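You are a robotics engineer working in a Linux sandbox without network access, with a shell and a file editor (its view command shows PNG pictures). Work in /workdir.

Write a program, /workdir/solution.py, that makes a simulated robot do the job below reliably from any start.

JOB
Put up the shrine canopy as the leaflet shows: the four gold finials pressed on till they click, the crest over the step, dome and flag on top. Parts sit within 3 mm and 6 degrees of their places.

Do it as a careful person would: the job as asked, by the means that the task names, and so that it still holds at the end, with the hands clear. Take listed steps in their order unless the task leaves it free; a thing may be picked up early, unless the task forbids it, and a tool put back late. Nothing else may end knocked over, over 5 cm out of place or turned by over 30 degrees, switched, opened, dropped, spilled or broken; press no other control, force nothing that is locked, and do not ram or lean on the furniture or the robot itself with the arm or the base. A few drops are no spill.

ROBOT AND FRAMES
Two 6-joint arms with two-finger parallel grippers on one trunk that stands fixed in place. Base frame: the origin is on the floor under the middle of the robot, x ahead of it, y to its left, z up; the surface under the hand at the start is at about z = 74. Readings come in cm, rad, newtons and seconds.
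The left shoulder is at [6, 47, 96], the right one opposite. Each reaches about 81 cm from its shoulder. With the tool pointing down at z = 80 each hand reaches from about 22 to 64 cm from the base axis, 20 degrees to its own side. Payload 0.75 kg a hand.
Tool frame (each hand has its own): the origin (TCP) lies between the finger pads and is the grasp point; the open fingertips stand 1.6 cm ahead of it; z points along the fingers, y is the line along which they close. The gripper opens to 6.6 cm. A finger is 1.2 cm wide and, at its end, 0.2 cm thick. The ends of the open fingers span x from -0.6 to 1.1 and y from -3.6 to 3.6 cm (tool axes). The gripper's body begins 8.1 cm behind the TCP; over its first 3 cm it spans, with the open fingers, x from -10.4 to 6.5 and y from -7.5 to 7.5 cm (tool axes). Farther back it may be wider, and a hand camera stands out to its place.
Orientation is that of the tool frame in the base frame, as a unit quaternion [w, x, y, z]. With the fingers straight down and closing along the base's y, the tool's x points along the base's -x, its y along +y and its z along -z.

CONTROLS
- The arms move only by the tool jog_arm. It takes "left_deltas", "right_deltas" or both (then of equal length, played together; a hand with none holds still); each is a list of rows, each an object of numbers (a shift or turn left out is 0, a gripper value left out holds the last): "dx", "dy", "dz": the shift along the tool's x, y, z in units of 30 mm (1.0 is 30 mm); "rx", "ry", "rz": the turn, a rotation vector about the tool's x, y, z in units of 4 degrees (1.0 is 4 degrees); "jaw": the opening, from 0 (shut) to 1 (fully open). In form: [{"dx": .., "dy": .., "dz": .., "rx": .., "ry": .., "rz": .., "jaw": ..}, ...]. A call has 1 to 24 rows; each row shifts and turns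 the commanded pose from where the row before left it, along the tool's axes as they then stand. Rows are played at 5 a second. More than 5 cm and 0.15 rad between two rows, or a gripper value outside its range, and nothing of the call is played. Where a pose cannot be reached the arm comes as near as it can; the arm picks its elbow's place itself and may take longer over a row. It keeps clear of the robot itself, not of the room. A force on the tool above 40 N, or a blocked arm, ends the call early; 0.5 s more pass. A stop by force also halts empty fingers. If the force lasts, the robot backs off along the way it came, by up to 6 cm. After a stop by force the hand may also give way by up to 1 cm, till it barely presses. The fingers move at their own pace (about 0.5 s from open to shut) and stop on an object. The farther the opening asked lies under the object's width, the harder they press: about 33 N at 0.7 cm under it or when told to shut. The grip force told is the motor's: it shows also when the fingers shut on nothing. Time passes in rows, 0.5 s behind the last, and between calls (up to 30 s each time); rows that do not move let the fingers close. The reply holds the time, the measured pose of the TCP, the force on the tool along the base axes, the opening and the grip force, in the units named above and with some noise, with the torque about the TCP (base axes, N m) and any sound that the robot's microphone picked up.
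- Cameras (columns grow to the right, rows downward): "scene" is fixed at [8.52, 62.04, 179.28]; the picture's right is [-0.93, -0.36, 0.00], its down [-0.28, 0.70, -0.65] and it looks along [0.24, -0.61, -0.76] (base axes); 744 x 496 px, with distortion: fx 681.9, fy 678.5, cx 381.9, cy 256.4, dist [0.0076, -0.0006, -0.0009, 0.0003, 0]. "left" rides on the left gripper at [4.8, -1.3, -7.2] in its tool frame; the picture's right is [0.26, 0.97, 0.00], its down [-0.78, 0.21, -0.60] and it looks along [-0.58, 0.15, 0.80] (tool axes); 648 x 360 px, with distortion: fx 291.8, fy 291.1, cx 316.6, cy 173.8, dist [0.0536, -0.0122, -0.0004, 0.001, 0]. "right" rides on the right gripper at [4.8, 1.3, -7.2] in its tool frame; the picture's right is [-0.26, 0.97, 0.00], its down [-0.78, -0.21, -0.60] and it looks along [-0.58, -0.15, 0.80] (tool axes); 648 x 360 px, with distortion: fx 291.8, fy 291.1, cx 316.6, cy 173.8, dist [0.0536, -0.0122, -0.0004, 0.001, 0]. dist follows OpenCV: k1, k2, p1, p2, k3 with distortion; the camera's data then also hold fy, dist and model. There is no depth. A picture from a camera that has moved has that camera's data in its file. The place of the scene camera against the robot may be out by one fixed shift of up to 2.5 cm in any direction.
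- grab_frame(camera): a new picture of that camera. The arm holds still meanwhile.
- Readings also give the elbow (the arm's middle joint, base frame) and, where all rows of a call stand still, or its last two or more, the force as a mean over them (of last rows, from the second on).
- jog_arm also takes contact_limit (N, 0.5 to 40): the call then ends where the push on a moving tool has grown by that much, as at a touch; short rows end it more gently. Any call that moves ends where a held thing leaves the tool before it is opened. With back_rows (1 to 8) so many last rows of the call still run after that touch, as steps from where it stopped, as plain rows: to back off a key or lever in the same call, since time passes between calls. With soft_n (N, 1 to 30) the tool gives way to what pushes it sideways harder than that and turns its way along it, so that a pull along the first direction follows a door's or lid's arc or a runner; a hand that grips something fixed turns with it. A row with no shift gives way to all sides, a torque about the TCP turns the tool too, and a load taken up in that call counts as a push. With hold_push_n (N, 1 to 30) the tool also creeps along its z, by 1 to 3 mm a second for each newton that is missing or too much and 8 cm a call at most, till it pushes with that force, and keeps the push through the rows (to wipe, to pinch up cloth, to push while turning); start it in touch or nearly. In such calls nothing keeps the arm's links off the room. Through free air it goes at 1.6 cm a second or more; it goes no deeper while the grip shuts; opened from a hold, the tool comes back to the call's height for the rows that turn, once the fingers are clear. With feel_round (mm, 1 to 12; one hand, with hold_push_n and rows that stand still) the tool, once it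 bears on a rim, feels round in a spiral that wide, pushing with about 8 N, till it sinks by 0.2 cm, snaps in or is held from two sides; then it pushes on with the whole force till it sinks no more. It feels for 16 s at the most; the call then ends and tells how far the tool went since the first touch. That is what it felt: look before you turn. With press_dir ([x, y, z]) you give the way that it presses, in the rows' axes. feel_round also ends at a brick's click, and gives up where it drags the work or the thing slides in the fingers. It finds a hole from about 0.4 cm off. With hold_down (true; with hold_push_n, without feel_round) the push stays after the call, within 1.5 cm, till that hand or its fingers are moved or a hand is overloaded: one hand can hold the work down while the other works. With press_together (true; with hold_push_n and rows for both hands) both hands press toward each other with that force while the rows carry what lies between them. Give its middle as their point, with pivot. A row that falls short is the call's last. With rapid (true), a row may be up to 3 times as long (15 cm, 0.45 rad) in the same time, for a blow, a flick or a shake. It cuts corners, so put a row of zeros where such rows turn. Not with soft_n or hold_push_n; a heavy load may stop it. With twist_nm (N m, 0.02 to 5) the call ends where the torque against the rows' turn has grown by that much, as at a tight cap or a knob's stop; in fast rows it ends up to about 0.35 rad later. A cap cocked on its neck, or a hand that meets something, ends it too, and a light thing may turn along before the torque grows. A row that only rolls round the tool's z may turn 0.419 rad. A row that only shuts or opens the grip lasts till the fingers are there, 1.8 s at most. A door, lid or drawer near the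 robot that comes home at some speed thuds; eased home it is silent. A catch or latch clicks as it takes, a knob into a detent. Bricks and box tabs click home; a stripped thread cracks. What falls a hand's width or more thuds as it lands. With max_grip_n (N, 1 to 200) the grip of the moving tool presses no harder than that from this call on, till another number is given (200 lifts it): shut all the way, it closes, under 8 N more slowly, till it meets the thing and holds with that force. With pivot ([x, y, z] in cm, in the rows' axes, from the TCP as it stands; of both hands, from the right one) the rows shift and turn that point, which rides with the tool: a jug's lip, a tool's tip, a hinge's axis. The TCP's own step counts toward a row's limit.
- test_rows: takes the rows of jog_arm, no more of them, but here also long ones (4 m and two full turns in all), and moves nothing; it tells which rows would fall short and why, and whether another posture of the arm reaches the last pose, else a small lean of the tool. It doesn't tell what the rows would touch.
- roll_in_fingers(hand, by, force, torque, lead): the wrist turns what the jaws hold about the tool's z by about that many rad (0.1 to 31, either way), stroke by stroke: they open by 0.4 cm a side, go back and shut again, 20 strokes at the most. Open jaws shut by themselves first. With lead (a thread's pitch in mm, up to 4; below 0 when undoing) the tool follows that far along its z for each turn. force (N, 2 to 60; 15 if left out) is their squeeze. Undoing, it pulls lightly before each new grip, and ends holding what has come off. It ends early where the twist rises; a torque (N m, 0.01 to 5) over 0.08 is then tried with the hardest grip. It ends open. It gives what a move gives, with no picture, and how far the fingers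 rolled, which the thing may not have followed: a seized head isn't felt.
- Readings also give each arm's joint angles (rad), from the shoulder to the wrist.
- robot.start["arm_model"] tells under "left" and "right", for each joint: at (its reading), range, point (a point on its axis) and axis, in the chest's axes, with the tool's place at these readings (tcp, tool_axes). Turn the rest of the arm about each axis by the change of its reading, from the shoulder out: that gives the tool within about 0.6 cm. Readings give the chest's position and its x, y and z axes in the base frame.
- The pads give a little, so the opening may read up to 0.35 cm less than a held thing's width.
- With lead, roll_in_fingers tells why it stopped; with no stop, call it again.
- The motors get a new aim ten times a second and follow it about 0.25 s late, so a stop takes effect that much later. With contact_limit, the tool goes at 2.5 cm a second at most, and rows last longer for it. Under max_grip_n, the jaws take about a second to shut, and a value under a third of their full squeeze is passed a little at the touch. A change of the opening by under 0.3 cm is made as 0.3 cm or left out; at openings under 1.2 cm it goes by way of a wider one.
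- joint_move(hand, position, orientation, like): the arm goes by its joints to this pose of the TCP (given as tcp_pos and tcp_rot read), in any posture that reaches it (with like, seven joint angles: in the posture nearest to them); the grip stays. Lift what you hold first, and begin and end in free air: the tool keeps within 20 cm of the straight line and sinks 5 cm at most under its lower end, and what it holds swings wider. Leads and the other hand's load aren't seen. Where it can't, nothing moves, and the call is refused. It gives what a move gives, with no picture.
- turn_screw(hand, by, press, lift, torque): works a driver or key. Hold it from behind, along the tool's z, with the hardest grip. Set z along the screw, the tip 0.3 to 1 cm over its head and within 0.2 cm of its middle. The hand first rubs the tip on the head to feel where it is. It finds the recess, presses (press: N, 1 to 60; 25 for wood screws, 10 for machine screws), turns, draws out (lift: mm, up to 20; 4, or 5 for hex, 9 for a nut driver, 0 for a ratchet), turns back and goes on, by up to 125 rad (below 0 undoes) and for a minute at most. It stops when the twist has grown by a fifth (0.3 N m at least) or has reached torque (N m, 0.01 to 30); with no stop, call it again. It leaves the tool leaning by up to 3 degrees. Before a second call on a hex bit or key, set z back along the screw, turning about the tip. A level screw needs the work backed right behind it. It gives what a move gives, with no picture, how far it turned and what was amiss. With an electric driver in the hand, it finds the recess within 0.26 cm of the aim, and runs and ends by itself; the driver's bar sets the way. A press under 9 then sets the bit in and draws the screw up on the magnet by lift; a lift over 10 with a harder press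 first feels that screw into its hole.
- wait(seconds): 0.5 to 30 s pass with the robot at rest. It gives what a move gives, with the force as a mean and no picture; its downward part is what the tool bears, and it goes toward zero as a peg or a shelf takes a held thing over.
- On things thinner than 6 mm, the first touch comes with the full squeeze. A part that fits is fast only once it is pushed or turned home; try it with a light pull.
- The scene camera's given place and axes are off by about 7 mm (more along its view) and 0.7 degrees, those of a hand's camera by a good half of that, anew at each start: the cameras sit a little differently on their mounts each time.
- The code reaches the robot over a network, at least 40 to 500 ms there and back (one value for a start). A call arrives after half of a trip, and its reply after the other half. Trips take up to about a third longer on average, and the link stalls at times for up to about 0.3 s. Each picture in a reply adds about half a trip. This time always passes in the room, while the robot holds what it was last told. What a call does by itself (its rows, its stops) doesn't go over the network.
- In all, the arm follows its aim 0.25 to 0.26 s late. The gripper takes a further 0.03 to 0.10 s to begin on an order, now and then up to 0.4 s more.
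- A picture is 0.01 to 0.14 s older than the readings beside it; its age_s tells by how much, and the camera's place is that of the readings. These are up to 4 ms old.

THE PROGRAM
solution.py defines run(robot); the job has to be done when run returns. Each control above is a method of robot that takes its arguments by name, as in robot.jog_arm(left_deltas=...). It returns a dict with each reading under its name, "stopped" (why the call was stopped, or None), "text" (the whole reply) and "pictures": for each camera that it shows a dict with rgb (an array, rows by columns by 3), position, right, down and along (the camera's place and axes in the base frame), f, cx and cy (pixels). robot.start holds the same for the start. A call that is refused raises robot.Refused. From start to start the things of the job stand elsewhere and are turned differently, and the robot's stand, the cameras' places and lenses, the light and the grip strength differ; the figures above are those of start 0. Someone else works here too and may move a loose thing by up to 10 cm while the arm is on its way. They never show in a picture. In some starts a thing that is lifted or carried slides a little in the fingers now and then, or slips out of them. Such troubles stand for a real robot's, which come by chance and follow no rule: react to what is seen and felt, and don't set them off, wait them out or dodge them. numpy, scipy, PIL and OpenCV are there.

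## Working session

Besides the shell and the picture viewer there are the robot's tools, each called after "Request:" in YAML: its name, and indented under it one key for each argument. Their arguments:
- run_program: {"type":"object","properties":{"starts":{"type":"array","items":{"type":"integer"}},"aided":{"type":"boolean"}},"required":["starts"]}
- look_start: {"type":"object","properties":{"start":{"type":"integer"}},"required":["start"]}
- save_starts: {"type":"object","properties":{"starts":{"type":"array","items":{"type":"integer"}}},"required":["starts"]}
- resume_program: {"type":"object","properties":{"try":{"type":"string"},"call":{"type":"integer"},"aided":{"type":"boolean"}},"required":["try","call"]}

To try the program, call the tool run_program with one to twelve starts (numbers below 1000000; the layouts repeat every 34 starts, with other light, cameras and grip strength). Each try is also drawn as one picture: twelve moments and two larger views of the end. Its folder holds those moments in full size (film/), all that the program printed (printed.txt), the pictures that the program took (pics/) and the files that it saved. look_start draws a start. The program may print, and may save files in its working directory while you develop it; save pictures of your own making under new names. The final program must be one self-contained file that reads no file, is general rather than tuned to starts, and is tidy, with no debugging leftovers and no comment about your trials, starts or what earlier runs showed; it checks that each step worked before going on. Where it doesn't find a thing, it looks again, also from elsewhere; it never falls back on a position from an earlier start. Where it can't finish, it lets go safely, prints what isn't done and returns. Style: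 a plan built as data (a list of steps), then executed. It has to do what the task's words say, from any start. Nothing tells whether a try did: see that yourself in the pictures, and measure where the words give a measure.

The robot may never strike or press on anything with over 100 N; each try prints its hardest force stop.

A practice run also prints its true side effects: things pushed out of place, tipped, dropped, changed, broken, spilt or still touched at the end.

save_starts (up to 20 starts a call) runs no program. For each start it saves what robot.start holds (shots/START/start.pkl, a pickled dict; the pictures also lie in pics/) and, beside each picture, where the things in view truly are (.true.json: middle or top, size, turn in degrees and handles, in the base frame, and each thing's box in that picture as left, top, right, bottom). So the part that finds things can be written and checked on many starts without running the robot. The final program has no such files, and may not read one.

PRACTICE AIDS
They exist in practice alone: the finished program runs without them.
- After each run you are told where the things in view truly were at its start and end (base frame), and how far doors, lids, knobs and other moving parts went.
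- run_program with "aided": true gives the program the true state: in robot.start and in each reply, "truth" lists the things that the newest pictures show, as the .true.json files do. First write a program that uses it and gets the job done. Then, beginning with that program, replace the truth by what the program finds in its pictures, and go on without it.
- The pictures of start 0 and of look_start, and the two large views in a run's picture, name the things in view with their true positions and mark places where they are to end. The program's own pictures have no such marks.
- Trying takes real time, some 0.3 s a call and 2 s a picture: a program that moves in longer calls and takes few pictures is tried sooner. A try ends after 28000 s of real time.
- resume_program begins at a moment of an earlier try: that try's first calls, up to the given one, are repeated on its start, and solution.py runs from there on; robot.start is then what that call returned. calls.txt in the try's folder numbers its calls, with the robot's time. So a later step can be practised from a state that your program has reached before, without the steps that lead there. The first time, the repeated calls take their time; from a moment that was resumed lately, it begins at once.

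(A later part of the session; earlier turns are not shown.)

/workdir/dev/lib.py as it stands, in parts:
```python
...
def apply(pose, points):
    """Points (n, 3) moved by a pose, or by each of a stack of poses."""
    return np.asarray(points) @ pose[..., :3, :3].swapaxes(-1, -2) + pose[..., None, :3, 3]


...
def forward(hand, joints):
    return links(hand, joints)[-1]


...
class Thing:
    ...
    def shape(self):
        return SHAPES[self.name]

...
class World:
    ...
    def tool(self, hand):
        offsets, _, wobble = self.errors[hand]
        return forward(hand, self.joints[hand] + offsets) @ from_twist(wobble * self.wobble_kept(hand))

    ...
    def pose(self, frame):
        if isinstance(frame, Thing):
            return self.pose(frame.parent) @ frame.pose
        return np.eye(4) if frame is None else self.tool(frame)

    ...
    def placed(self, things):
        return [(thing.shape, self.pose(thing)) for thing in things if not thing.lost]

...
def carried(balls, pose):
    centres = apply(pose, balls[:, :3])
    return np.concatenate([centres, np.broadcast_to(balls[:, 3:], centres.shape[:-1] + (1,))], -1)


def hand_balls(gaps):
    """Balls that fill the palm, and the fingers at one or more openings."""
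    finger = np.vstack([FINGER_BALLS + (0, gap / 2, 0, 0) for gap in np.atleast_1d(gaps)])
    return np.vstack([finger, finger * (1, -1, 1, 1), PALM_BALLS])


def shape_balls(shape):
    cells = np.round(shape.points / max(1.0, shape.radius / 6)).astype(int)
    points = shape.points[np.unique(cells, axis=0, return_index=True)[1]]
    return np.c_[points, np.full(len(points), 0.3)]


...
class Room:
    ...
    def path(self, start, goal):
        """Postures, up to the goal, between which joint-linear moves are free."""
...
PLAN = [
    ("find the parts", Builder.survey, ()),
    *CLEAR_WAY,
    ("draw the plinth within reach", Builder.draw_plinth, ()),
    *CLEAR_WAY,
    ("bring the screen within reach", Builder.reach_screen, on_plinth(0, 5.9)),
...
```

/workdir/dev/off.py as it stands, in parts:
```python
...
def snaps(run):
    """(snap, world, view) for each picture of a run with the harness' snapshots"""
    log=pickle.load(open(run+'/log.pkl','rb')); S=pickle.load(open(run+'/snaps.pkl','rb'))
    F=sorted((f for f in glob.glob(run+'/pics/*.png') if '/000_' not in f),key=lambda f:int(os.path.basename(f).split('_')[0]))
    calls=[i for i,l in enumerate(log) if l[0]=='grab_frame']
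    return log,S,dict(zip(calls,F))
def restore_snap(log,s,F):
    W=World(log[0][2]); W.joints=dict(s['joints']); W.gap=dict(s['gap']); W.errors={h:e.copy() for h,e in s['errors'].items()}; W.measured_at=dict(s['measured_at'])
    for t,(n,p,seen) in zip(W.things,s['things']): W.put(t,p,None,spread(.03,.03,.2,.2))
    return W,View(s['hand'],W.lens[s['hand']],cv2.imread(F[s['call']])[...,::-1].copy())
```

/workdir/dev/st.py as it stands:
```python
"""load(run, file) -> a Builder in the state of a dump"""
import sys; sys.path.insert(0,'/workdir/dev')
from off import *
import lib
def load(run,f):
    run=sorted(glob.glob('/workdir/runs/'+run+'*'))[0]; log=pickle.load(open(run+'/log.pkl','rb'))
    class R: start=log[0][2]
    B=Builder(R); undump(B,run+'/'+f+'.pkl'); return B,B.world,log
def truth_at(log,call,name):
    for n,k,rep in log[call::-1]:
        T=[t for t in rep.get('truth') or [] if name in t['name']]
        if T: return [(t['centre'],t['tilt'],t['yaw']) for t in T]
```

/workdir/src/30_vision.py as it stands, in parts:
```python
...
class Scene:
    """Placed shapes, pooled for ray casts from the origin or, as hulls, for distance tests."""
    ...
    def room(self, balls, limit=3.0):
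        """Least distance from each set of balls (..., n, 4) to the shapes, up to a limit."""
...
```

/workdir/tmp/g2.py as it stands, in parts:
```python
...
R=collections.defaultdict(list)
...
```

```bash
cd /workdir && python3 dev/tr.py 032_start44 pillar 398 416 0; cat src/50_room.py; sed -n 95,200p src/20_shapes.py
```

```text
398 jog_a l  [58.13, 23.38, 89.27] 3.68 [-12.1, 9.3, 2.0] 
399 look l model [57.93 41.08 82.41] 0 (93, 102) true ([58.1, 41.2, 82.4], 0, -86.0)
400 jog_a l  [59.25, 24.15, 87.75] 3.68 [-12.4, 8.2, 1.9] 
401 jog_a l  [59.38, 24.07, 87.87] 3.68 [-13.0, 8.1, 1.8] 
402 jog_a l jaw0.00 [59.43, 24.12, 87.87] 1.94 [-12.6, 7.9, 1.2] 
403 jog_a l  [59.33, 24.23, 92.09] 1.94 [-1.6, 2.1, -7.8] 
404 look l model [57.94 41.02 82.41] 0 (110, 118) true ([58.1, 41.2, 82.4], 0, -86.0)
405 joint l  [47.54, -1.52, 110.34] 1.94 [-6.5, 9.0, -8.2] 
406 joint l  [47.09, -7.12, 99.19] 1.94 [3.2, -4.1, 4.2] 
407 joint l  [52.15, -7.09, 93.83] 1.91 [-12.7, 16.0, 3.0] 
409 look l model [57.94 41.01 82.41] 0 (0, 0) true ([58.1, 41.2, 82.4], 0, -86.0)
410 joint r  [47.89, -18.04, 92.56] 2.09 [-10.4, -5.4, -0.2] 
412 look l model [57.94 41.01 82.41] 0 (0, 0) true ([58.1, 41.2, 82.4], 0, -86.0)
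413 look r model [57.92 41.03 82.41] 0 (11, 12) true ([58.1, 41.2, 82.4], 0, -86.0)
414 jog_a l  [52.23, -7.16, 91.0] 1.86 [10.9, -11.8, 1.4] 
415 look l model [57.92 41.03 82.41] 0 (0, 0) true ([58.1, 41.2, 82.4], 0, -86.0)
416 look r model [57.93 41.04 82.41] 0 (0, 0) true ([58.1, 41.2, 82.4], 0, -86.0)
# ---------------------------------------------------------------- free room and paths

def fill(piece, radius, across, deep, layers):
    """Balls along the faces of a four-sided piece, in layers given as shares of its height."""
    balls = []
    for share in layers:
        low, _, high, _ = piece.lower + share * (piece.upper - piece.lower)
        size = min(radius, 0.55 * (high - low)[:2].min() + 0.05)
        inset = np.minimum(0.85 * size, (high - low) / 2)
        balls += [[*(low + inset + (high - low - 2 * inset) * (x, y, 0)), size]
                  for x, y in product(np.linspace(0, 1, across), np.linspace(0, 1, deep))]
    return np.array(balls)


FINGER_BALLS = np.vstack([fill(FINGER[0], 1.4, 3, 1, (0.03, 0.14, 0.27, 0.44, 0.65, 0.9)), fill(FINGER[1], 1.4, 3, 1, (0.45,))])
PALM_BALLS = np.vstack([fill(piece, *grid) for piece, grid in zip(PALM.pieces, (
    (0.7, 4, 7, (0.24, 0.76)), (1.5, 3, 2, (0.25, 0.75)), (2.5, 2, 2, (0.1, 0.35, 0.6, 0.85)), (1.4, 2, 2, (0.5,))))])
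ARM_BALLS = np.array([(0, 0, -z, 3.4) for z in range(2, 32, 5)], float)
# With the elbow straighter than this, the joints' friction reads as a large force on the tool.
STRETCHED = 0.8


def carried(balls, pose):
    centres = apply(pose, balls[:, :3])
    return np.concatenate([centres, np.broadcast_to(balls[:, 3:], centres.shape[:-1] + (1,))], -1)


def hand_balls(gaps):
    """Balls that fill the palm, and the fingers at one or more openings."""
    finger = np.vstack([FINGER_BALLS + (0, gap / 2, 0, 0) for gap in np.atleast_1d(gaps)])
    return np.vstack([finger, finger * (1, -1, 1, 1), PALM_BALLS])


def shape_balls(shape):
    cells = np.round(shape.points / max(1.0, shape.radius / 6)).astype(int)
    points = shape.points[np.unique(cells, axis=0, return_index=True)[1]]
    return np.c_[points, np.full(len(points), 0.3)]


def spare_turn(joints):
    return np.minimum(joints - JOINT_LOW, JOINT_HIGH - joints).min(-1)


def solve(hand, tools, near=None):
    """Joint angles for tool poses, and how awkward they are (infinite if out of reach)."""
    options, costs = [], []
    for flip in (False, True):
        joints, reach = inverse(hand, tools, flip)
        spare = spare_turn(joints)
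        cost = (0.25 * joints[..., 3] ** 2 + 6 * np.maximum(0, 0.5 - np.abs(joints[..., 4])) + 0.05 * joints[..., 5] ** 2
                + 0.05 * np.maximum(0, 7 - reach) ** 2 + 5 * np.maximum(0, 0.25 - spare))
        if near is not None:
            cost = np.abs(joints - near).sum(-1)
        options.append(joints)
        costs.append(np.where((reach > (0.9 if near is None else 0.2)) & (spare > (0.07 if near is None else 0)), cost, np.inf))
    return np.where((costs[0] <= costs[1])[..., None], *options), np.minimum(*costs)


def strain(hand, tools):
    """The risk that tool poses turn out to be beyond the arm's reach or a joint's range."""
    return 2.5 * np.maximum(0, 2.5 - inverse(hand, tools)[1]) + 40 * np.maximum(0, 0.17 - spare_turn(solve(hand, tools)[0]))


class Room:
    """The free room for one arm, with what it holds, among the table and some shapes."""

    def __init__(self, hand, placed, gaps, load=()):
        self.hand, self.scene = hand, Scene(placed, hulls=True)
        self.balls = np.vstack([hand_balls(gaps)] + [carried(shape_balls(shape), pose) for shape, pose in load])

    def at(self, joints, limit=2.5):
        frames = links(self.hand, joints)
        balls = np.concatenate([carried(self.balls, frames[-1]), carried(ARM_BALLS, frames[3])], -2)
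        return np.minimum(self.scene.room(balls, limit), (balls[..., 2] - balls[..., 3]).min(-1) - TABLE + 0.25)

    def passes(self, start, goal, margin, ends):
        """Whether the joint-linear move keeps a margin; it may be less close to tight ends."""
        count = int(np.abs(goal - start) @ (45, 45, 35, 15, 22, 10) / 1.6) + 2
        joints = start + np.linspace(0, 1, count)[:, None] * (goal - start)
        need = np.full(count, margin)
        for end, room in ends:
            need = np.minimum(need, room - 0.15 + 0.15 * np.abs(joints - end) @ (15, 15, 12, 5, 7, 3))
        return all((self.at(joints[part]) >= need[part]).all() for part in (slice(2, None, 5), slice(None)) if len(joints[part]))

    def path(self, start, goal):
        """Postures, up to the goal, between which joint-linear moves are free."""
        ends = list(zip((start, goal), self.at(np.array([start, goal]))))
        lifts = shift([(0, 0, 5), (0, 0, 10), (0, 0, 16)])
        around = shift([step for step in product((-5, 0, 5), (-5, 0, 5), (1.5, 6)) if any(step[:2])])
        nearby = []
        for end, room in ends:
            tool = forward(self.hand, end)
            inward = shift(unit(SHOULDER[self.hand] - tool[:3, 3]) * (7, 7, 0))
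            tools = [lifts @ tool, lifts @ inward @ tool, lifts @ tool @ shift(0, 0, -7)] + [around @ tool] * int(room < 2)
            joints, apart = solve(self.hand, np.concatenate(tools), end)
            nearby.append(joints[apart < 2.5])
        share = RNG.uniform(0, 1, (40, 1))
        middle = start + share * (goal - start) + RNG.normal((0, -0.4, -0.1, 0, 0, 0), (0.3, 0.3, 0.3, 0.3, 0.4, 0.5), (40, 6))
        vias = np.clip(np.vstack(nearby + [middle]), JOINT_LOW + 0.05, JOINT_HIGH - 0.05)
        vias = vias[vias[:, 2] > min(STRETCHED, start[2], goal[2]) - 0.02]
        nodes = np.vstack([start, goal, vias[self.at(vias) > 1.0]])
        for margin in (1.8, 0.8):
            lengths = np.abs(nodes[:, None] - nodes) @ (3, 3, 2, 1, 1, 0.5) + 0.5
            free = set()
            for _ in range(150):
                distance, before = dijkstra(np.where(np.isfinite(lengths), lengths, 0), indices=1, return_predecessors=True)
                if np.isinf(distance[0]):
                    break
                route = [0]
                while route[-1] != 1:
                    route.append(before[route[-1]])
                for a, b in zip(route, route[1:]):
                    if (a, b) not in free and not self.passes(nodes[a], nodes[b], margin, ends):
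                        lengths[a, b] = lengths[b, a] = np.inf
                        break
                    free.add((a, b))
                else:
                    return nodes[route[1:]]
        raise NoWay(f"no free way for the {self.hand} arm")


        marks, spacing = [np.zeros((0, 9))], min(0.4, self.radius / 14)
        for k, piece in enumerate(pieces):
            a, b, n = piece.lower, piece.upper, len(piece.lower)
            along_a, along_b = np.roll(a, -1, 0) - a, np.roll(b, -1, 0) - b
            edges = [(b[i], along_b[i], i, n + 1, 0) for i in range(n) if piece.kind != "blank"]
            if piece.kind in ("flat", "round"):
                edges += [(a[i], along_a[i], i, n, 0) for i in range(n)]
                edges += [(a[i], b[i] - a[i], i, (i - 1) % n, piece.kind == "round") for i in range(n)]
            for start, along, one, two, smooth in edges:
                count = int(np.clip(norm(along) / spacing, 1, 30))
                points = start + np.outer((np.arange(count) + 0.5) / count, along)
                rest = [*unit(along), k * (SIDES + 2) + one, k * (SIDES + 2) + two, smooth]
                marks.append(np.c_[points, np.tile(rest, (count, 1))])
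        marks = np.vstack(marks)
        self.points, self.tangents = marks[:, :3], marks[:, 3:6]
        self.faces, self.smooth = marks[:, 6:8].astype(int), marks[:, 8] > 0


# Parts have their origin where they seat, x to the right, y to the back and z up.
CORNERS = [(-7.4, 5.9), (7.4, 5.9), (-7.4, -5.9), (7.4, -5.9)]
TRAY_TOP, PLINTH_TOP, PILLAR_TOP, ROOF_TOP, HUB_TOP, DOME_TOP = 2.0, 2.8, 12.2, 1.0, 3.4, 5.0
UPRIGHT = turn(0, 90 * DEG)
DOME_HOLE = (-8, -9.5)

SHAPES = {name: Shape(pieces) for name, pieces in {
    "plinth": box(-9.5, 9.5, -8, 8, 0, PLINTH_TOP - 0.01, ANY)
    + box(-9.5, 9.5, -8, 8, PLINTH_TOP - 0.01, PLINTH_TOP, RED)
    + box(-3.5, 3.5, -9.8, -8, 0, 1.4, YELLOW)
    + [p for x, y in CORNERS for p in spot(x, y, PLINTH_TOP, 0.64)]
    + slot(0, 5.9, PLINTH_TOP, 10.08, 0.68)
    + slot(-7.4, 0, PLINTH_TOP, 0.68, 6.48) + slot(7.4, 0, PLINTH_TOP, 0.68, 6.48)
    + [Piece(ring(3.2, PLINTH_TOP), ring(3.2, PLINTH_TOP + 0.004), ANY, "blank")],
    "roof": box(-9.5, 9.5, -8, 8, 0, ROOF_TOP - 0.01, ANY)
    + box(-9.5, 9.5, -8, 8, ROOF_TOP - 0.01, ROOF_TOP, RED)
    + lathe((3.4, ROOF_TOP), (3.4, 1.13, GREEN), (2.6, 1.52, GREEN), (2.6, HUB_TOP, YELLOW))
    + [p for x, y in CORNERS for p in spot(x, y, ROOF_TOP, 0.44)]
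    + slot(0, -6.8, ROOF_TOP, 4.08, 0.68) + spot(0, 0, HUB_TOP, 0.84),
    "screen": plate(mirrored([(6, 0)] + [(6 * np.cos(a), 8.2 + 2.6 * np.sin(a))
                                         for a in np.arange(5) * 18 * DEG] + [(0, 10.8)]), BLUE)
    + plate(mirrored([(5, -1.4), (5, 0)]), BLUE)
    + [Piece(*(apply(shift(0, y, 5.4) @ UPRIGHT, ring(3.9, 0)) for y in (-0.3, -0.304)), ANY, "blank")]
    + moved(spot(0, 0, 0.305, 0.48, RED), shift(0, 0, 5.4) @ UPRIGHT),
    "railing": plate(mirrored([(4.4, 2.66), (4.4, 3.8)]), WHITE) + plate(mirrored([(4.4, 0), (4.4, 0.74)]), WHITE)
    + plate(mirrored([(3.2, -1.4), (3.2, 0)]), WHITE) + plate(mirrored([(4.15, 0.74), (4.15, 2.66)]), ANY, 0.25, "blank"),
    "crest": plate(mirrored([(4.2, 0), (4.2, 1.0), (3.2, 2.0), (2.2, 2.1)]), YELLOW)
    + plate(mirrored([(2.2, 2.1), (1.3, 3.3), (0, 4.2)]), YELLOW) + plate(mirrored([(2, -1), (2, 0)]), YELLOW),
    "pillar": lathe((0.45, -1.4), (0.6, -1.25, GREEN), (0.6, 0, GREEN), (1.1, 0, GREEN), (1.1, 1.15, GREEN),
                    (0.8, 1.5, YELLOW), (1.04, 1.8, YELLOW), (1.08, 2.25, RED), (0.78, 3.45, RED),
                    (0.97, 3.68, YELLOW), (0.83, 3.98, YELLOW), (0.83, 9.78, GREEN), (0.99, 10.05, YELLOW),
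                    (0.76, 10.4, YELLOW), (0.95, 11.0, RED), (1.1, 11.4, GREEN), (1.1, PILLAR_TOP, GREEN),
                    (0.4, PILLAR_TOP, YELLOW), (0.4, 14.0, YELLOW), (0.2, 14.2, YELLOW)),
    "finial": lathe((0.93, 0), (0.93, 0.24, GOLD), (0.78, 0.5, GOLD), (0.98, 0.8, GOLD), (1.04, 1.8, GOLD),
                    (0.48, 2.29, YELLOW), (0.67, 2.59, GOLD), (0.08, 3.42, YELLOW)),
    "dome": lathe((0.65, -1.2), (0.8, -1.05, YELLOW), (0.8, 0, YELLOW), (2.25, 0, YELLOW), (2.25, 0.28, YELLOW),
                  (2.64, 0.9, WHITE), (2.78, 1.7, WHITE), (2.57, 2.6, WHITE), (1.99, 3.4, WHITE), (1.19, 4.0, WHITE),
                  (0.75, 4.4, YELLOW), (0.9, 4.75, YELLOW), (0.8, DOME_TOP, YELLOW)) + spot(0, 0, DOME_TOP, 0.29),
    "flag": lathe((0.15, -1.4), (0.25, -1.3, YELLOW), (0.25, 0, YELLOW), (0.61, 0, ORANGE), (0.61, 1.3, ORANGE),
                  (0.22, 1.6, ORANGE), (0.22, 5.39, YELLOW))
    + plate([(0.2, 2.58), (3.3, 2.6), (1.75, 3.67), (0.2, 3.75)], ORANGE, 0.04)
    + plate([(0.2, 3.75), (1.75, 3.67), (2.95, 3.97), (0.2, 5.23)], ORANGE, 0.04),
    "parts tray": box(-12, 12, -14, 14, 0, TRAY_TOP, WOOD),
    "roof tray": box(-12, 12, -14, 14, 0, TRAY_TOP, WOOD)
    + spot(*DOME_HOLE, TRAY_TOP, 0.84) + spot(-2, -9.5, TRAY_TOP, 0.29),
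}.items()}

TURNED, PLATES = ("pillar", "finial", "dome"), ("screen", "railing", "crest")

# The things that stand loose on the table, and where the other parts come in the two trays.
KIT = {
    "parts tray": [("screen", 0, 11)] + [("railing", x, -3.5) for x in (-6, 6)]
    + [(name, x, y) for name, y in (("pillar", 4), ("finial", -10.5)) for x in (-8.4, -2.8, 2.8, 8.4)],
    "roof tray": [("roof", 0, 5), ("crest", 6.6, -9.5)],
    "plinth": [], "dome": [], "flag": [],
}
BOARDS = ("parts tray", "roof tray", "plinth")
SCREEN_SLOT = shift(*KIT["parts tray"][0][1:], TRAY_TOP)

# Room to keep clear of: the leaning leaflet, the finished shrine, and the table before it is known.
BACKDROP = Shape(moved(box(0, 10, -90, 90, 0, 34, ANY, "blank"), turn(1, 28 * DEG)))
SHRINE = Shape(box(-9.5, 9.5, -9.8, 8, 0, 20, ANY, "blank"))
UNKNOWN = Shape(box(20, 80, -80, 60, TABLE, TABLE + 17, ANY, "blank"))

# The gripper in the tool frame; the finger is the one at +y, with the jaws shut.
FINGER = ([Piece(square(-0.6, 0.65, 0, 0.25, 1.6), square(-3.1, 2.3, 0.1, 2.65, -4.5), ROBOT, "blank")]
          + box(-3.1, 2.5, 0.1, 2.65, -7.5, -4.5, ROBOT, "blank"))
FINGERS = [Shape(FINGER), Shape(moved(FINGER, np.diag([1.0, -1.0, 1.0, 1.0])))]
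PALM = Shape([p for sides in ((-3.3, 1.8, -7.5, 7.5, -10, -7.5), (-10.4, -3.3, -2.3, 2.3, -14, -9.3),
                              (-3.8, 3.4, -3.2, 3.2, -23, -10), (1.8, 6.5, -2.6, 2.6, -9.3, -6.8))
              for p in box(*sides, ROBOT, "blank")])
ARM = Shape(box(-2.6, 2.6, -2.6, 2.6, -FOREARM, 0, ROBOT, "blank"))


def arm_shapes(frames, gap):
    """Fingers, palm and forearm, placed by the frames of an arm's joints and tool."""
    tool = frames[-1]
    return [(FINGERS[0], tool @ shift(0, gap / 2, 0)), (FINGERS[1], tool @ shift(0, -gap / 2, 0)), (PALM, tool),
            (ARM, frames[3])]
```

```bash
cd /workdir && cat > tmp/g8.py <<'E'
import sys; sys.path.insert(0,'/workdir/dev')
from st import *
B,W,log=load('032_start44','state_11'); print([ (i,p[0]) for i,p in enumerate(PLAN)][9:14])
def J(rep,h='left'): return np.delete(rep[h+'_joint angles'],2)+W.errors[h][0]
run='/workdir/runs/032_start44'; lg,S,F=snaps(run); s=next(s for s in S if s['call']==404)
W2,v=restore_snap(lg,s,F); ps=[t for t in W2.things if t.name=='pillar']; p=max(ps,key=lambda t:t.pose[2,3]); grip=inv(W2.tool('left'))@p.pose
for c in (403,405,406,407):
    print(c,log[c][1].get('position'),J(log[c][2]).round(2),'pillar tip',apply(forward('left',J(log[c][2]))@grip,[(0,0,-1.4)])[0],[ (t['centre'],t['tilt']) for t in log[c][2]['truth'] if t['name']=='pillar' and t['centre'][2]>83], log[c][2]['clock'])
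rl=[t for t in W2.things if t.name in('railing','screen')]
sc=Scene(W2.placed(rl),hulls=True)
for a,b in ((405,406),(406,407)):
    ja,jb=J(log[a][2]),J(log[b][2])
    for u in np.linspace(0,1,9):
        T=forward('left',ja+u*(jb-ja)); print(a,'%.2f'%u,apply(T@grip,[(0,0,-1.4)])[0],'room %.2f'%sc.room(carried(shape_balls(p.shape),T@grip)))
print([t.pose[:3,3] for t in rl])
E
python3 tmp/g8.py
```

```text
[(9, 'right railing'), (10, 'left railing'), (11, 'back right pillar'), (12, 'back left pillar'), (13, 'front right pillar')]
403 None [ 0.64  0.67  1.23 -0.84  1.11  1.58] pillar tip [59.01 24.38 78.82] [([59.3, 24.5, 86.6], 1)] 590.2
405 [47.13108928379569, -1.453672953598792, 112.83637152487756] [ 0.89  0.51  0.91 -0.11  0.93  0.18] pillar tip [47.47 -1.69 96.99] [([47.7, -1.4, 104.7], 1)] 592.9
406 [47.046131005152596, -7.248233809578082, 99.71819444343205] [ 0.96  0.71  0.92 -0.2   0.75  0.31] pillar tip [46.81 -7.   85.77] [([47.2, -6.8, 93.6], 0)] 594.1
407 [52.386010576984816, -7.26328517994744, 94.31593716634757] [ 0.89  0.88  0.78 -0.14  0.7   0.21] pillar tip [52.02 -7.1  80.5 ] [([52.0, -6.8, 88.3], 3)] 595.2
405 0.00 [47.47 -1.69 96.99] room 3.00
405 0.12 [47.51 -2.42 95.63] room 3.00
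405 0.25 [47.52 -3.13 94.26] room 3.00
405 0.38 [47.49 -3.82 92.88] room 3.00
405 0.50 [47.42 -4.5  91.48] room 3.00
405 0.62 [47.32 -5.16 90.07] room 3.00
405 0.75 [47.19 -5.79 88.65] room 3.00
405 0.88 [47.01 -6.41 87.22] room 3.00
405 1.00 [46.81 -7.   85.77] room 3.00
406 0.00 [46.81 -7.   85.77] room 3.00
406 0.12 [47.46 -7.08 85.14] room 2.74
406 0.25 [48.12 -7.13 84.49] room 2.09
406 0.38 [48.78 -7.17 83.84] room 1.44
406 0.50 [49.43 -7.19 83.19] room 1.31
406 0.62 [50.08 -7.2  82.52] room 0.66
406 0.75 [50.73 -7.18 81.85] room 0.25
406 0.88 [51.38 -7.15 81.18] room 0.11
406 1.00 [52.02 -7.1  80.5 ] room 0.07
[array([51.69,  0.34, 76.77]), array([46.03, -7.22, 76.79]), array([45.63,  7.63, 76.76])]
```

```bash
cd /workdir && cat > dev/hist.py <<'E'
"""hist.py run name from: changes of a thing's truth against the plinth"""
import pickle,numpy as np,sys,glob
run=sorted(glob.glob('/workdir/runs/'+sys.argv[1]+'*'),key=len)[0]
log=pickle.load(open(run+'/log.pkl','rb')); last={}
for i,(n,k,rep) in enumerate(log):
    T=rep.get('truth') or []; P=[t for t in T if t['name']=='canopy plinth']
    if not P or i<int(sys.argv[3]): continue
    p=P[0]; a=np.radians(p['yaw']); R=np.array([[np.cos(a),-np.sin(a)],[np.sin(a),np.cos(a)]])
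    for t in T:
        l=np.r_[R.T@(np.array(t['centre'][:2])-p['centre'][:2])-(0,.9),t['centre'][2]]
        if sys.argv[2] in t['name'] and abs(l[:2]).max()<11:
            key=tuple(np.sign(np.round(l[:2]/5)))
            if key not in last or np.abs(l-last[key][0]).max()>.17 or abs(t['tilt']-last[key][1])>1: print(i,n,k.get('hand',''),l.round(2),'tilt',t['tilt']); last[key]=l,t['tilt']
E
grep "==" runs/032_start38/log.txt | cut -c1-40 | sed -n 8,18p; python3 dev/hist.py 032_start38 screen 150 | tail -12; python3 - <<'E'
import pickle,glob,numpy as np,collections
D=collections.defaultdict(list)
for r in sorted(glob.glob('/workdir/runs/03[012]_*')+glob.glob('/workdir/runs/029_*')):
    try: log=pickle.load(open(r+'/log.pkl','rb'))
    except: continue
    T=[rep['truth'] for _,_,rep in log if rep.get('truth')]
    for n in ('back screen','side railing','pillar','crest','dome','saffron flag','canopy roof','gold finial'):
        for t in T[::-1]:
            x=[u['tilt'] for u in t if u['name']==n]
            if x: D[n].append(max(x)); break
for n,v in D.items(): print(n,collections.Counter(v))
E
```

```text
 183 == back screen t 330.5 cpu 129
 241 == put the tray back t 419.9 cpu 14
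 241 == right railing t 419.9 cpu 140
 303 == left railing t 505.5 cpu 153
 445 == back right pillar t 738.8 cpu 21
 485 == back left pillar t 799.1 cpu 223
 525 == front right pillar t 857.6 cpu 2
 568 == front left pillar t 917.6 cpu 23
 608 == roof t 971.8 cpu 240
 653 == back right finial t 1030.6 cpu 2
 699 == press the back right finial home
197 joint_move left [-0.7  6.  86.2] tilt 3
198 wait  [-0.7  5.9 86. ] tilt 3
201 joint_move right [-0.8  5.7 85.8] tilt 3
205 jog_arm  [-0.2  5.8 84.5] tilt 5
208 jog_arm  [-0.2  5.8 83.9] tilt 5
209 jog_arm  [-0.3  5.7 83.4] tilt 5
211 jog_arm  [-0.2  5.9 82.8] tilt 4
216 grab_frame  [-0.3  6.  82.6] tilt 4
220 jog_arm  [-0.1  5.8 82.3] tilt 0
223 jog_arm  [ 0.   5.9 81.5] tilt 0
463 joint_move left [ 0.   5.6 81.5] tilt 4
816 jog_arm  [ 0.   5.4 81.5] tilt 5
back screen Counter({0: 40, 9: 2, 4: 1, 5: 1})
side railing Counter({0: 43, 11: 1})
pillar Counter({0: 43, 21: 1})
crest Counter({0: 44})
dome Counter({0: 43, 123: 1})
saffron flag Counter({0: 40, 96: 4})
canopy roof Counter({0: 44})
gold finial Counter({0: 44})
```

```bash
cd /workdir && awk '/== left railing/,/== back left pillar/' runs/032_start38/log.txt | cut -c1-170 | grep -v "close [250]"; cat > tmp/g9.py <<'E'
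import sys; sys.path.insert(0,'/workdir/dev')
from st import *
run=sorted(glob.glob('/workdir/runs/'+sys.argv[1]+'*'),key=len)[0]; c1=int(sys.argv[2]); h=sys.argv[3]
lg,S,F=snaps(run); s=[s for s in S if s['call']<c1][-1]; W,v=restore_snap(lg,s,F)
def J(rep): return np.delete(rep[h+'_joint angles'],2)+W.errors[h][0]
T0=W.tool(h); held=[t for t in W.things if norm((t.pose-T0)[:3,3])<14 and t.shape.radius<9 and Scene([(t.shape,t.pose)],True).room(np.r_[apply(T0,[(0,0,.8)])[0],0][None])<.2 and W.gap[h]<6]
print('held',[t.name for t in held]); 
calls=[c for c in range(s['call']-1,c1+1) if 'clock' in lg[c][2]]
for a,b in list(zip(calls,calls[1:]))[-2:]:
    ja,jb=J(lg[a][2]),J(lg[b][2])
    for u in np.linspace(0,1,7):
        j=ja+u*(jb-ja); T=forward(h,j); out=[]
        for t in W.things:
            if t in held or t.lost: continue
            sc=Scene([(t.shape,t.pose)],True)
            r=[sc.room(carried(hand_balls(lg[b][2][h+'_finger_gap']),T))]+[sc.room(carried(shape_balls(p.shape),T@inv(T0)@p.pose)) for p in held]
            if min(r)<2: out.append((t.name,np.round(r,1).tolist()))
        print(b,lg[b][0],'%.2f'%u,T[:3,3],out)
E
python3 tmp/g9.py 032_start38 463 left
```

```text
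 303 == left railing t 505.5 cpu 153
 303 railing left 34 cost 3.5 8.0 [-1.35 -0.    4.34]
 323    tip [0.06 0.16 3.02] rot [ 0.23 -6.64  0.23] [-7.1, 8.8, 0.8] 13/20 55/74 85/103 189/190 [([41.2, 7.6, 82.7], 6)]
 326    tip [ 0.29 -0.02  1.21] rot [ 0.03 -6.66 -0.04] [3.4, -2.5, 4.5] 24/30 56/77 75/79 176/177 [([40.9, 7.8, 80.9], 7)]
 331    followed railing [28 65] [44 66]
 331    tip [-0.31 -0.   -0.56] rot [-0.48 -5.74 -0.39] [-0.1, -0.6, 8.2] 15/29 44/66 48/50 144/147 [([40.9, 7.7, 79.2], 7)]
 334    tip [ 0.06  0.02 -0.24] rot [ 0.2  -2.16 -0.01] [12.4, -13.1, -2.2] 14/17 30/60 50/57 145/151 [([40.5, 7.7, 79.4], 1)]
 337    tip [-0.16  0.11 -0.07] rot [-0.18 -0.63 -0.08] [9.4, -10.6, 3.2] 12/26 38/59 57/61 134/135 [([40.6, 7.6, 79.4], 1)]
 340    tip [ 0.32  0.1  -0.04] rot [ 0.1  -0.27  0.11] [5.9, -6.0, 8.5] 18/28 50/70 62/67 140/141 [([40.6, 7.6, 79.4], 2)]
 343    tip [-0.04  0.3  -0.02] rot [-0.01  0.04 -0.31] [-6.9, 4.6, 18.5] 22/28 57/75 21/24 133/135 [([40.9, 7.4, 79.4], 2)]
 347    tip [ 0.42 -0.04  1.08] rot [ 0.19 -7.33 -0.26] [-12.5, 12.1, -0.4] 12/28 49/75 71/85 173/174 [([40.8, 7.7, 80.9], 8)]
 352    tip [ 0.24  0.04 -0.1 ] rot [ 0.26 -7.29 -0.47] [2.8, -4.0, 10.8] 17/23 45/69 16/18 144/147 [([40.9, 7.6, 79.7], 8)]
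 357    tip [ 0.18 -0.    1.93] rot [ 0.31 -7.12 -0.45] [2.0, -1.3, -5.8] 14/28 33/61 80/95 239/262 [([41.0, 7.7, 81.7], 7)]
 360    tip [0.31 0.02 1.17] rot [ 0.24 -6.77 -0.03] [4.0, -1.6, 5.0] 16/25 35/56 52/62 240/271 [([40.8, 7.7, 80.9], 7)]
 365    tip [ 0.28  0.07 -0.06] rot [ 0.11 -6.17 -0.18] [1.3, -1.8, 10.4] 22/29 34/52 15/15 206/238 [([40.8, 7.6, 79.7], 7)]
 369    tip [ 0.44 -0.09  1.08] rot [-0.18 -7.   -0.15] [-11.2, 11.1, -0.2] 15/29 32/62 26/37 240/272 [([40.7, 7.7, 80.9], 8)]
 374    tip [ 0.2   0.09 -0.05] rot [-0.25 -6.26 -0.09] [4.8, -3.0, 13.2] 22/29 30/53 14/14 207/238 [([40.8, 7.5, 79.7], 7)]
 379    tip [0.23 0.14 1.88] rot [-0.03 -6.49 -0.04] [1.4, -1.2, -6.5] 25/28 38/54 34/41 237/272 [([40.8, 7.5, 81.7], 7)]
 382    tip [0.4  0.14 1.19] rot [-0.07 -7.01 -0.16] [0.1, -3.0, 4.0] 24/29 33/56 26/27 225/268 [([40.6, 7.5, 80.9], 8)]
 387    tip [ 0.22  0.18 -0.04] rot [ 0.06 -6.55 -0.21] [6.6, -6.5, 13.7] 20/26 33/57 18/18 199/225 [([40.8, 7.4, 79.7], 8)]
 391    tip [0.26 0.15 1.49] rot [ 0.32 -6.74 -0.06] [3.9, -3.9, 3.5] 24/27 39/64 32/38 224/249 [([40.7, 7.5, 81.2], 8)]
 396    tip [ 0.33  0.08 -0.06] rot [ 0.71 -6.49 -0.07] [5.1, -6.6, 13.8] 27/31 29/56 16/16 189/214 [([40.7, 7.6, 79.7], 8)]
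 401    tip [0.27 0.06 1.92] rot [ 0.91 -6.68  0.04] [1.6, -1.4, -4.6] 17/21 36/63 32/37 254/286 [([40.8, 7.6, 81.7], 8)]
 404    tip [ 0.4  -0.1   1.14] rot [-0.11 -7.03  0.05] [-8.8, 10.9, 2.2] 15/29 37/61 23/34 244/271 [([40.7, 7.7, 80.9], 8)]
 408    tip [ 0.32  0.05 -0.  ] rot [ 0.07 -6.05  0.47] [5.3, -6.2, 14.1] 26/29 35/50 13/13 220/245 [([40.8, 7.6, 79.7], 7)]
 412    tip [ 0.47 -0.01  1.13] rot [ 0.4  -7.46 -0.19] [-11.6, 11.5, 1.3] 13/31 41/60 23/34 241/273 [([40.7, 7.7, 80.9], 9)]
 418    tip [ 0.3  -0.07 -0.26] rot [ 1.42 -7.42 -0.8 ] [4.7, -4.0, 3.0] 14/26 36/54 16/22 214/245 [([40.8, 7.9, 79.5], 8)]
 421    tip [ 0.32 -0.08 -0.51] rot [ 1.91 -7.29 -0.86] [5.7, -5.0, 2.1] 15/23 36/57 19/20 214/238 [([40.8, 7.9, 79.3], 8)]
 424    tip [ 0.25 -0.03 -0.49] rot [ 2.48 -7.21 -0.95] [-12.9, 11.7, 0.1] 19/23 35/52 19/20 208/239 [([40.9, 7.9, 79.3], 8)]
 427    tip [-0.13 -0.03 -0.46] rot [ 2.54 -7.17 -0.98] [-13.4, 10.8, 0.4] 16/23 39/56 14/21 220/246 [([41.2, 7.9, 79.3], 8)]
 430    tip [-0.2  -0.05 -0.49] rot [-0.05  0.06 -0.12] [12.8, -13.8, -2.6] 15/20 22/41 9/9 205/234 [([40.9, 7.8, 78.9], 1)]
 433    tip [-0.17 -0.13 -1.3 ] rot [-0.73  0.62 -0.07] [-0.5, 3.5, 3.3] 23/29 29/49 11/12 203/230 [([40.9, 7.8, 78.1], 1)]
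 438    seated [ 0.05 -0.03 -0.01  0.41 -0.05  0.17] 23/24 37/48 [([40.9, 7.8, 78.0], 0)]
 445    confirm railing [True, True]
 445 == back right pillar t 738.8 cpu 215
 445 pillar left 96 cost 2.6 45.0 [ 0.   0.  11.8]
 460 REFUSED joint_move it found no way there; nothing moved
 469    tip [ 0.18 -0.24  2.83] rot [-1.55 -0.86  0.85] [-7.3, 8.2, 0.5] 74/80 89/100 0/0 216/274 [([46.7, -7.1, 87.4], 2)]
 472    tip [ 0.04 -0.02  1.29] rot [-0.09 -0.02  0.38] [2.5, -3.3, 4.4] 72/79 99/111 0/0 211/258 [([46.8, -7.1, 85.8], 0)]
 477    tip [ 0.02  0.01 -0.49] rot [-0.28 -0.21  0.94] [2.4, -3.7, 5.1] 70/79 94/106 0/11 197/245 [([46.9, -7.1, 84.0], 0)]
 480    tip [ 0.02 -0.04 -1.36] rot [-0.42 -0.07  0.36] [2.2, -3.2, 5.2] 68/76 79/96 15/16 201/243 [([46.8, -7.1, 83.2], 0)]
 485    seated [ 0.01 -0.04  0.05 -0.37  0.06  0.  ] 68/72 108/121 [([46.8, -7.1, 83.2], 0)]
 485 == back left pillar t 799.1 cpu 223
held ['pillar']
462 joint_move 0.00 [56.4   0.61 99.6 ] []
462 joint_move 0.17 [ 56.16  -0.09 100.51] []
462 joint_move 0.33 [ 55.91  -0.76 101.45] []
462 joint_move 0.50 [ 55.62  -1.39 102.41] []
462 joint_move 0.67 [ 55.32  -1.97 103.4 ] []
462 joint_move 0.83 [ 54.99  -2.52 104.4 ] []
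462 joint_move 1.00 [ 54.64  -3.01 105.42] []
463 joint_move 0.00 [ 54.64  -3.01 105.42] []
463 joint_move 0.17 [ 54.52  -3.46 103.21] []
463 joint_move 0.33 [ 53.95  -4.02 100.94] []
463 joint_move 0.50 [52.93 -4.7  98.71] []
463 joint_move 0.67 [51.48 -5.49 96.58] []
463 joint_move 0.83 [49.63 -6.36 94.62] [('screen', [3.0, 1.399999976158142])]
463 joint_move 1.00 [47.41 -7.29 92.9 ] [('screen', [3.0, -0.10000000149011612]), ('railing', [3.0, 0.30000001192092896])]
```

```bash
cd /workdir && python3 tmp/z2.py 032_start38:railing:325 032_start38:railing:326 032_start38:railing:330 032_start38:railing:331 032_start38:railing:334 032_start38:railing:364 032_start38:railing:365 032_start38:railing:387; grep -h followed runs/032_*/log.txt | wc -l;  grep followed runs/03[12]_*/log.txt | cut -c6-100
```

```text
4
031_start12/log.txt: 997    followed crest [26 54] [38 48]
031_start12/log.txt:1069    followed crest [24 55] [36 52]
031_start2/log.txt: 715    followed crest [21 40] [33 43]
031_start2/log.txt: 762    followed crest [25 47] [38 50]
031_start2/log.txt: 765    followed crest [26 48] [39 48]
031_start25/log.txt: 255    followed railing [16 45] [34 38]
031_start25/log.txt: 564    followed finial [11 27] [28 32]
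031_start28/log.txt: 339    followed railing [30 70] [49 68]
031_start29/log.txt: 804    followed crest [23 50] [35 45]
032_start38/log.txt: 331    followed railing [28 65] [44 66]
032_start40/log.txt: 811    followed dome [35 77] [52 77]
032_start52/log.txt: 395    followed railing [24 48] [29 31]
032_start55/log.txt: 736    followed dome [36 84] [65 94]
```

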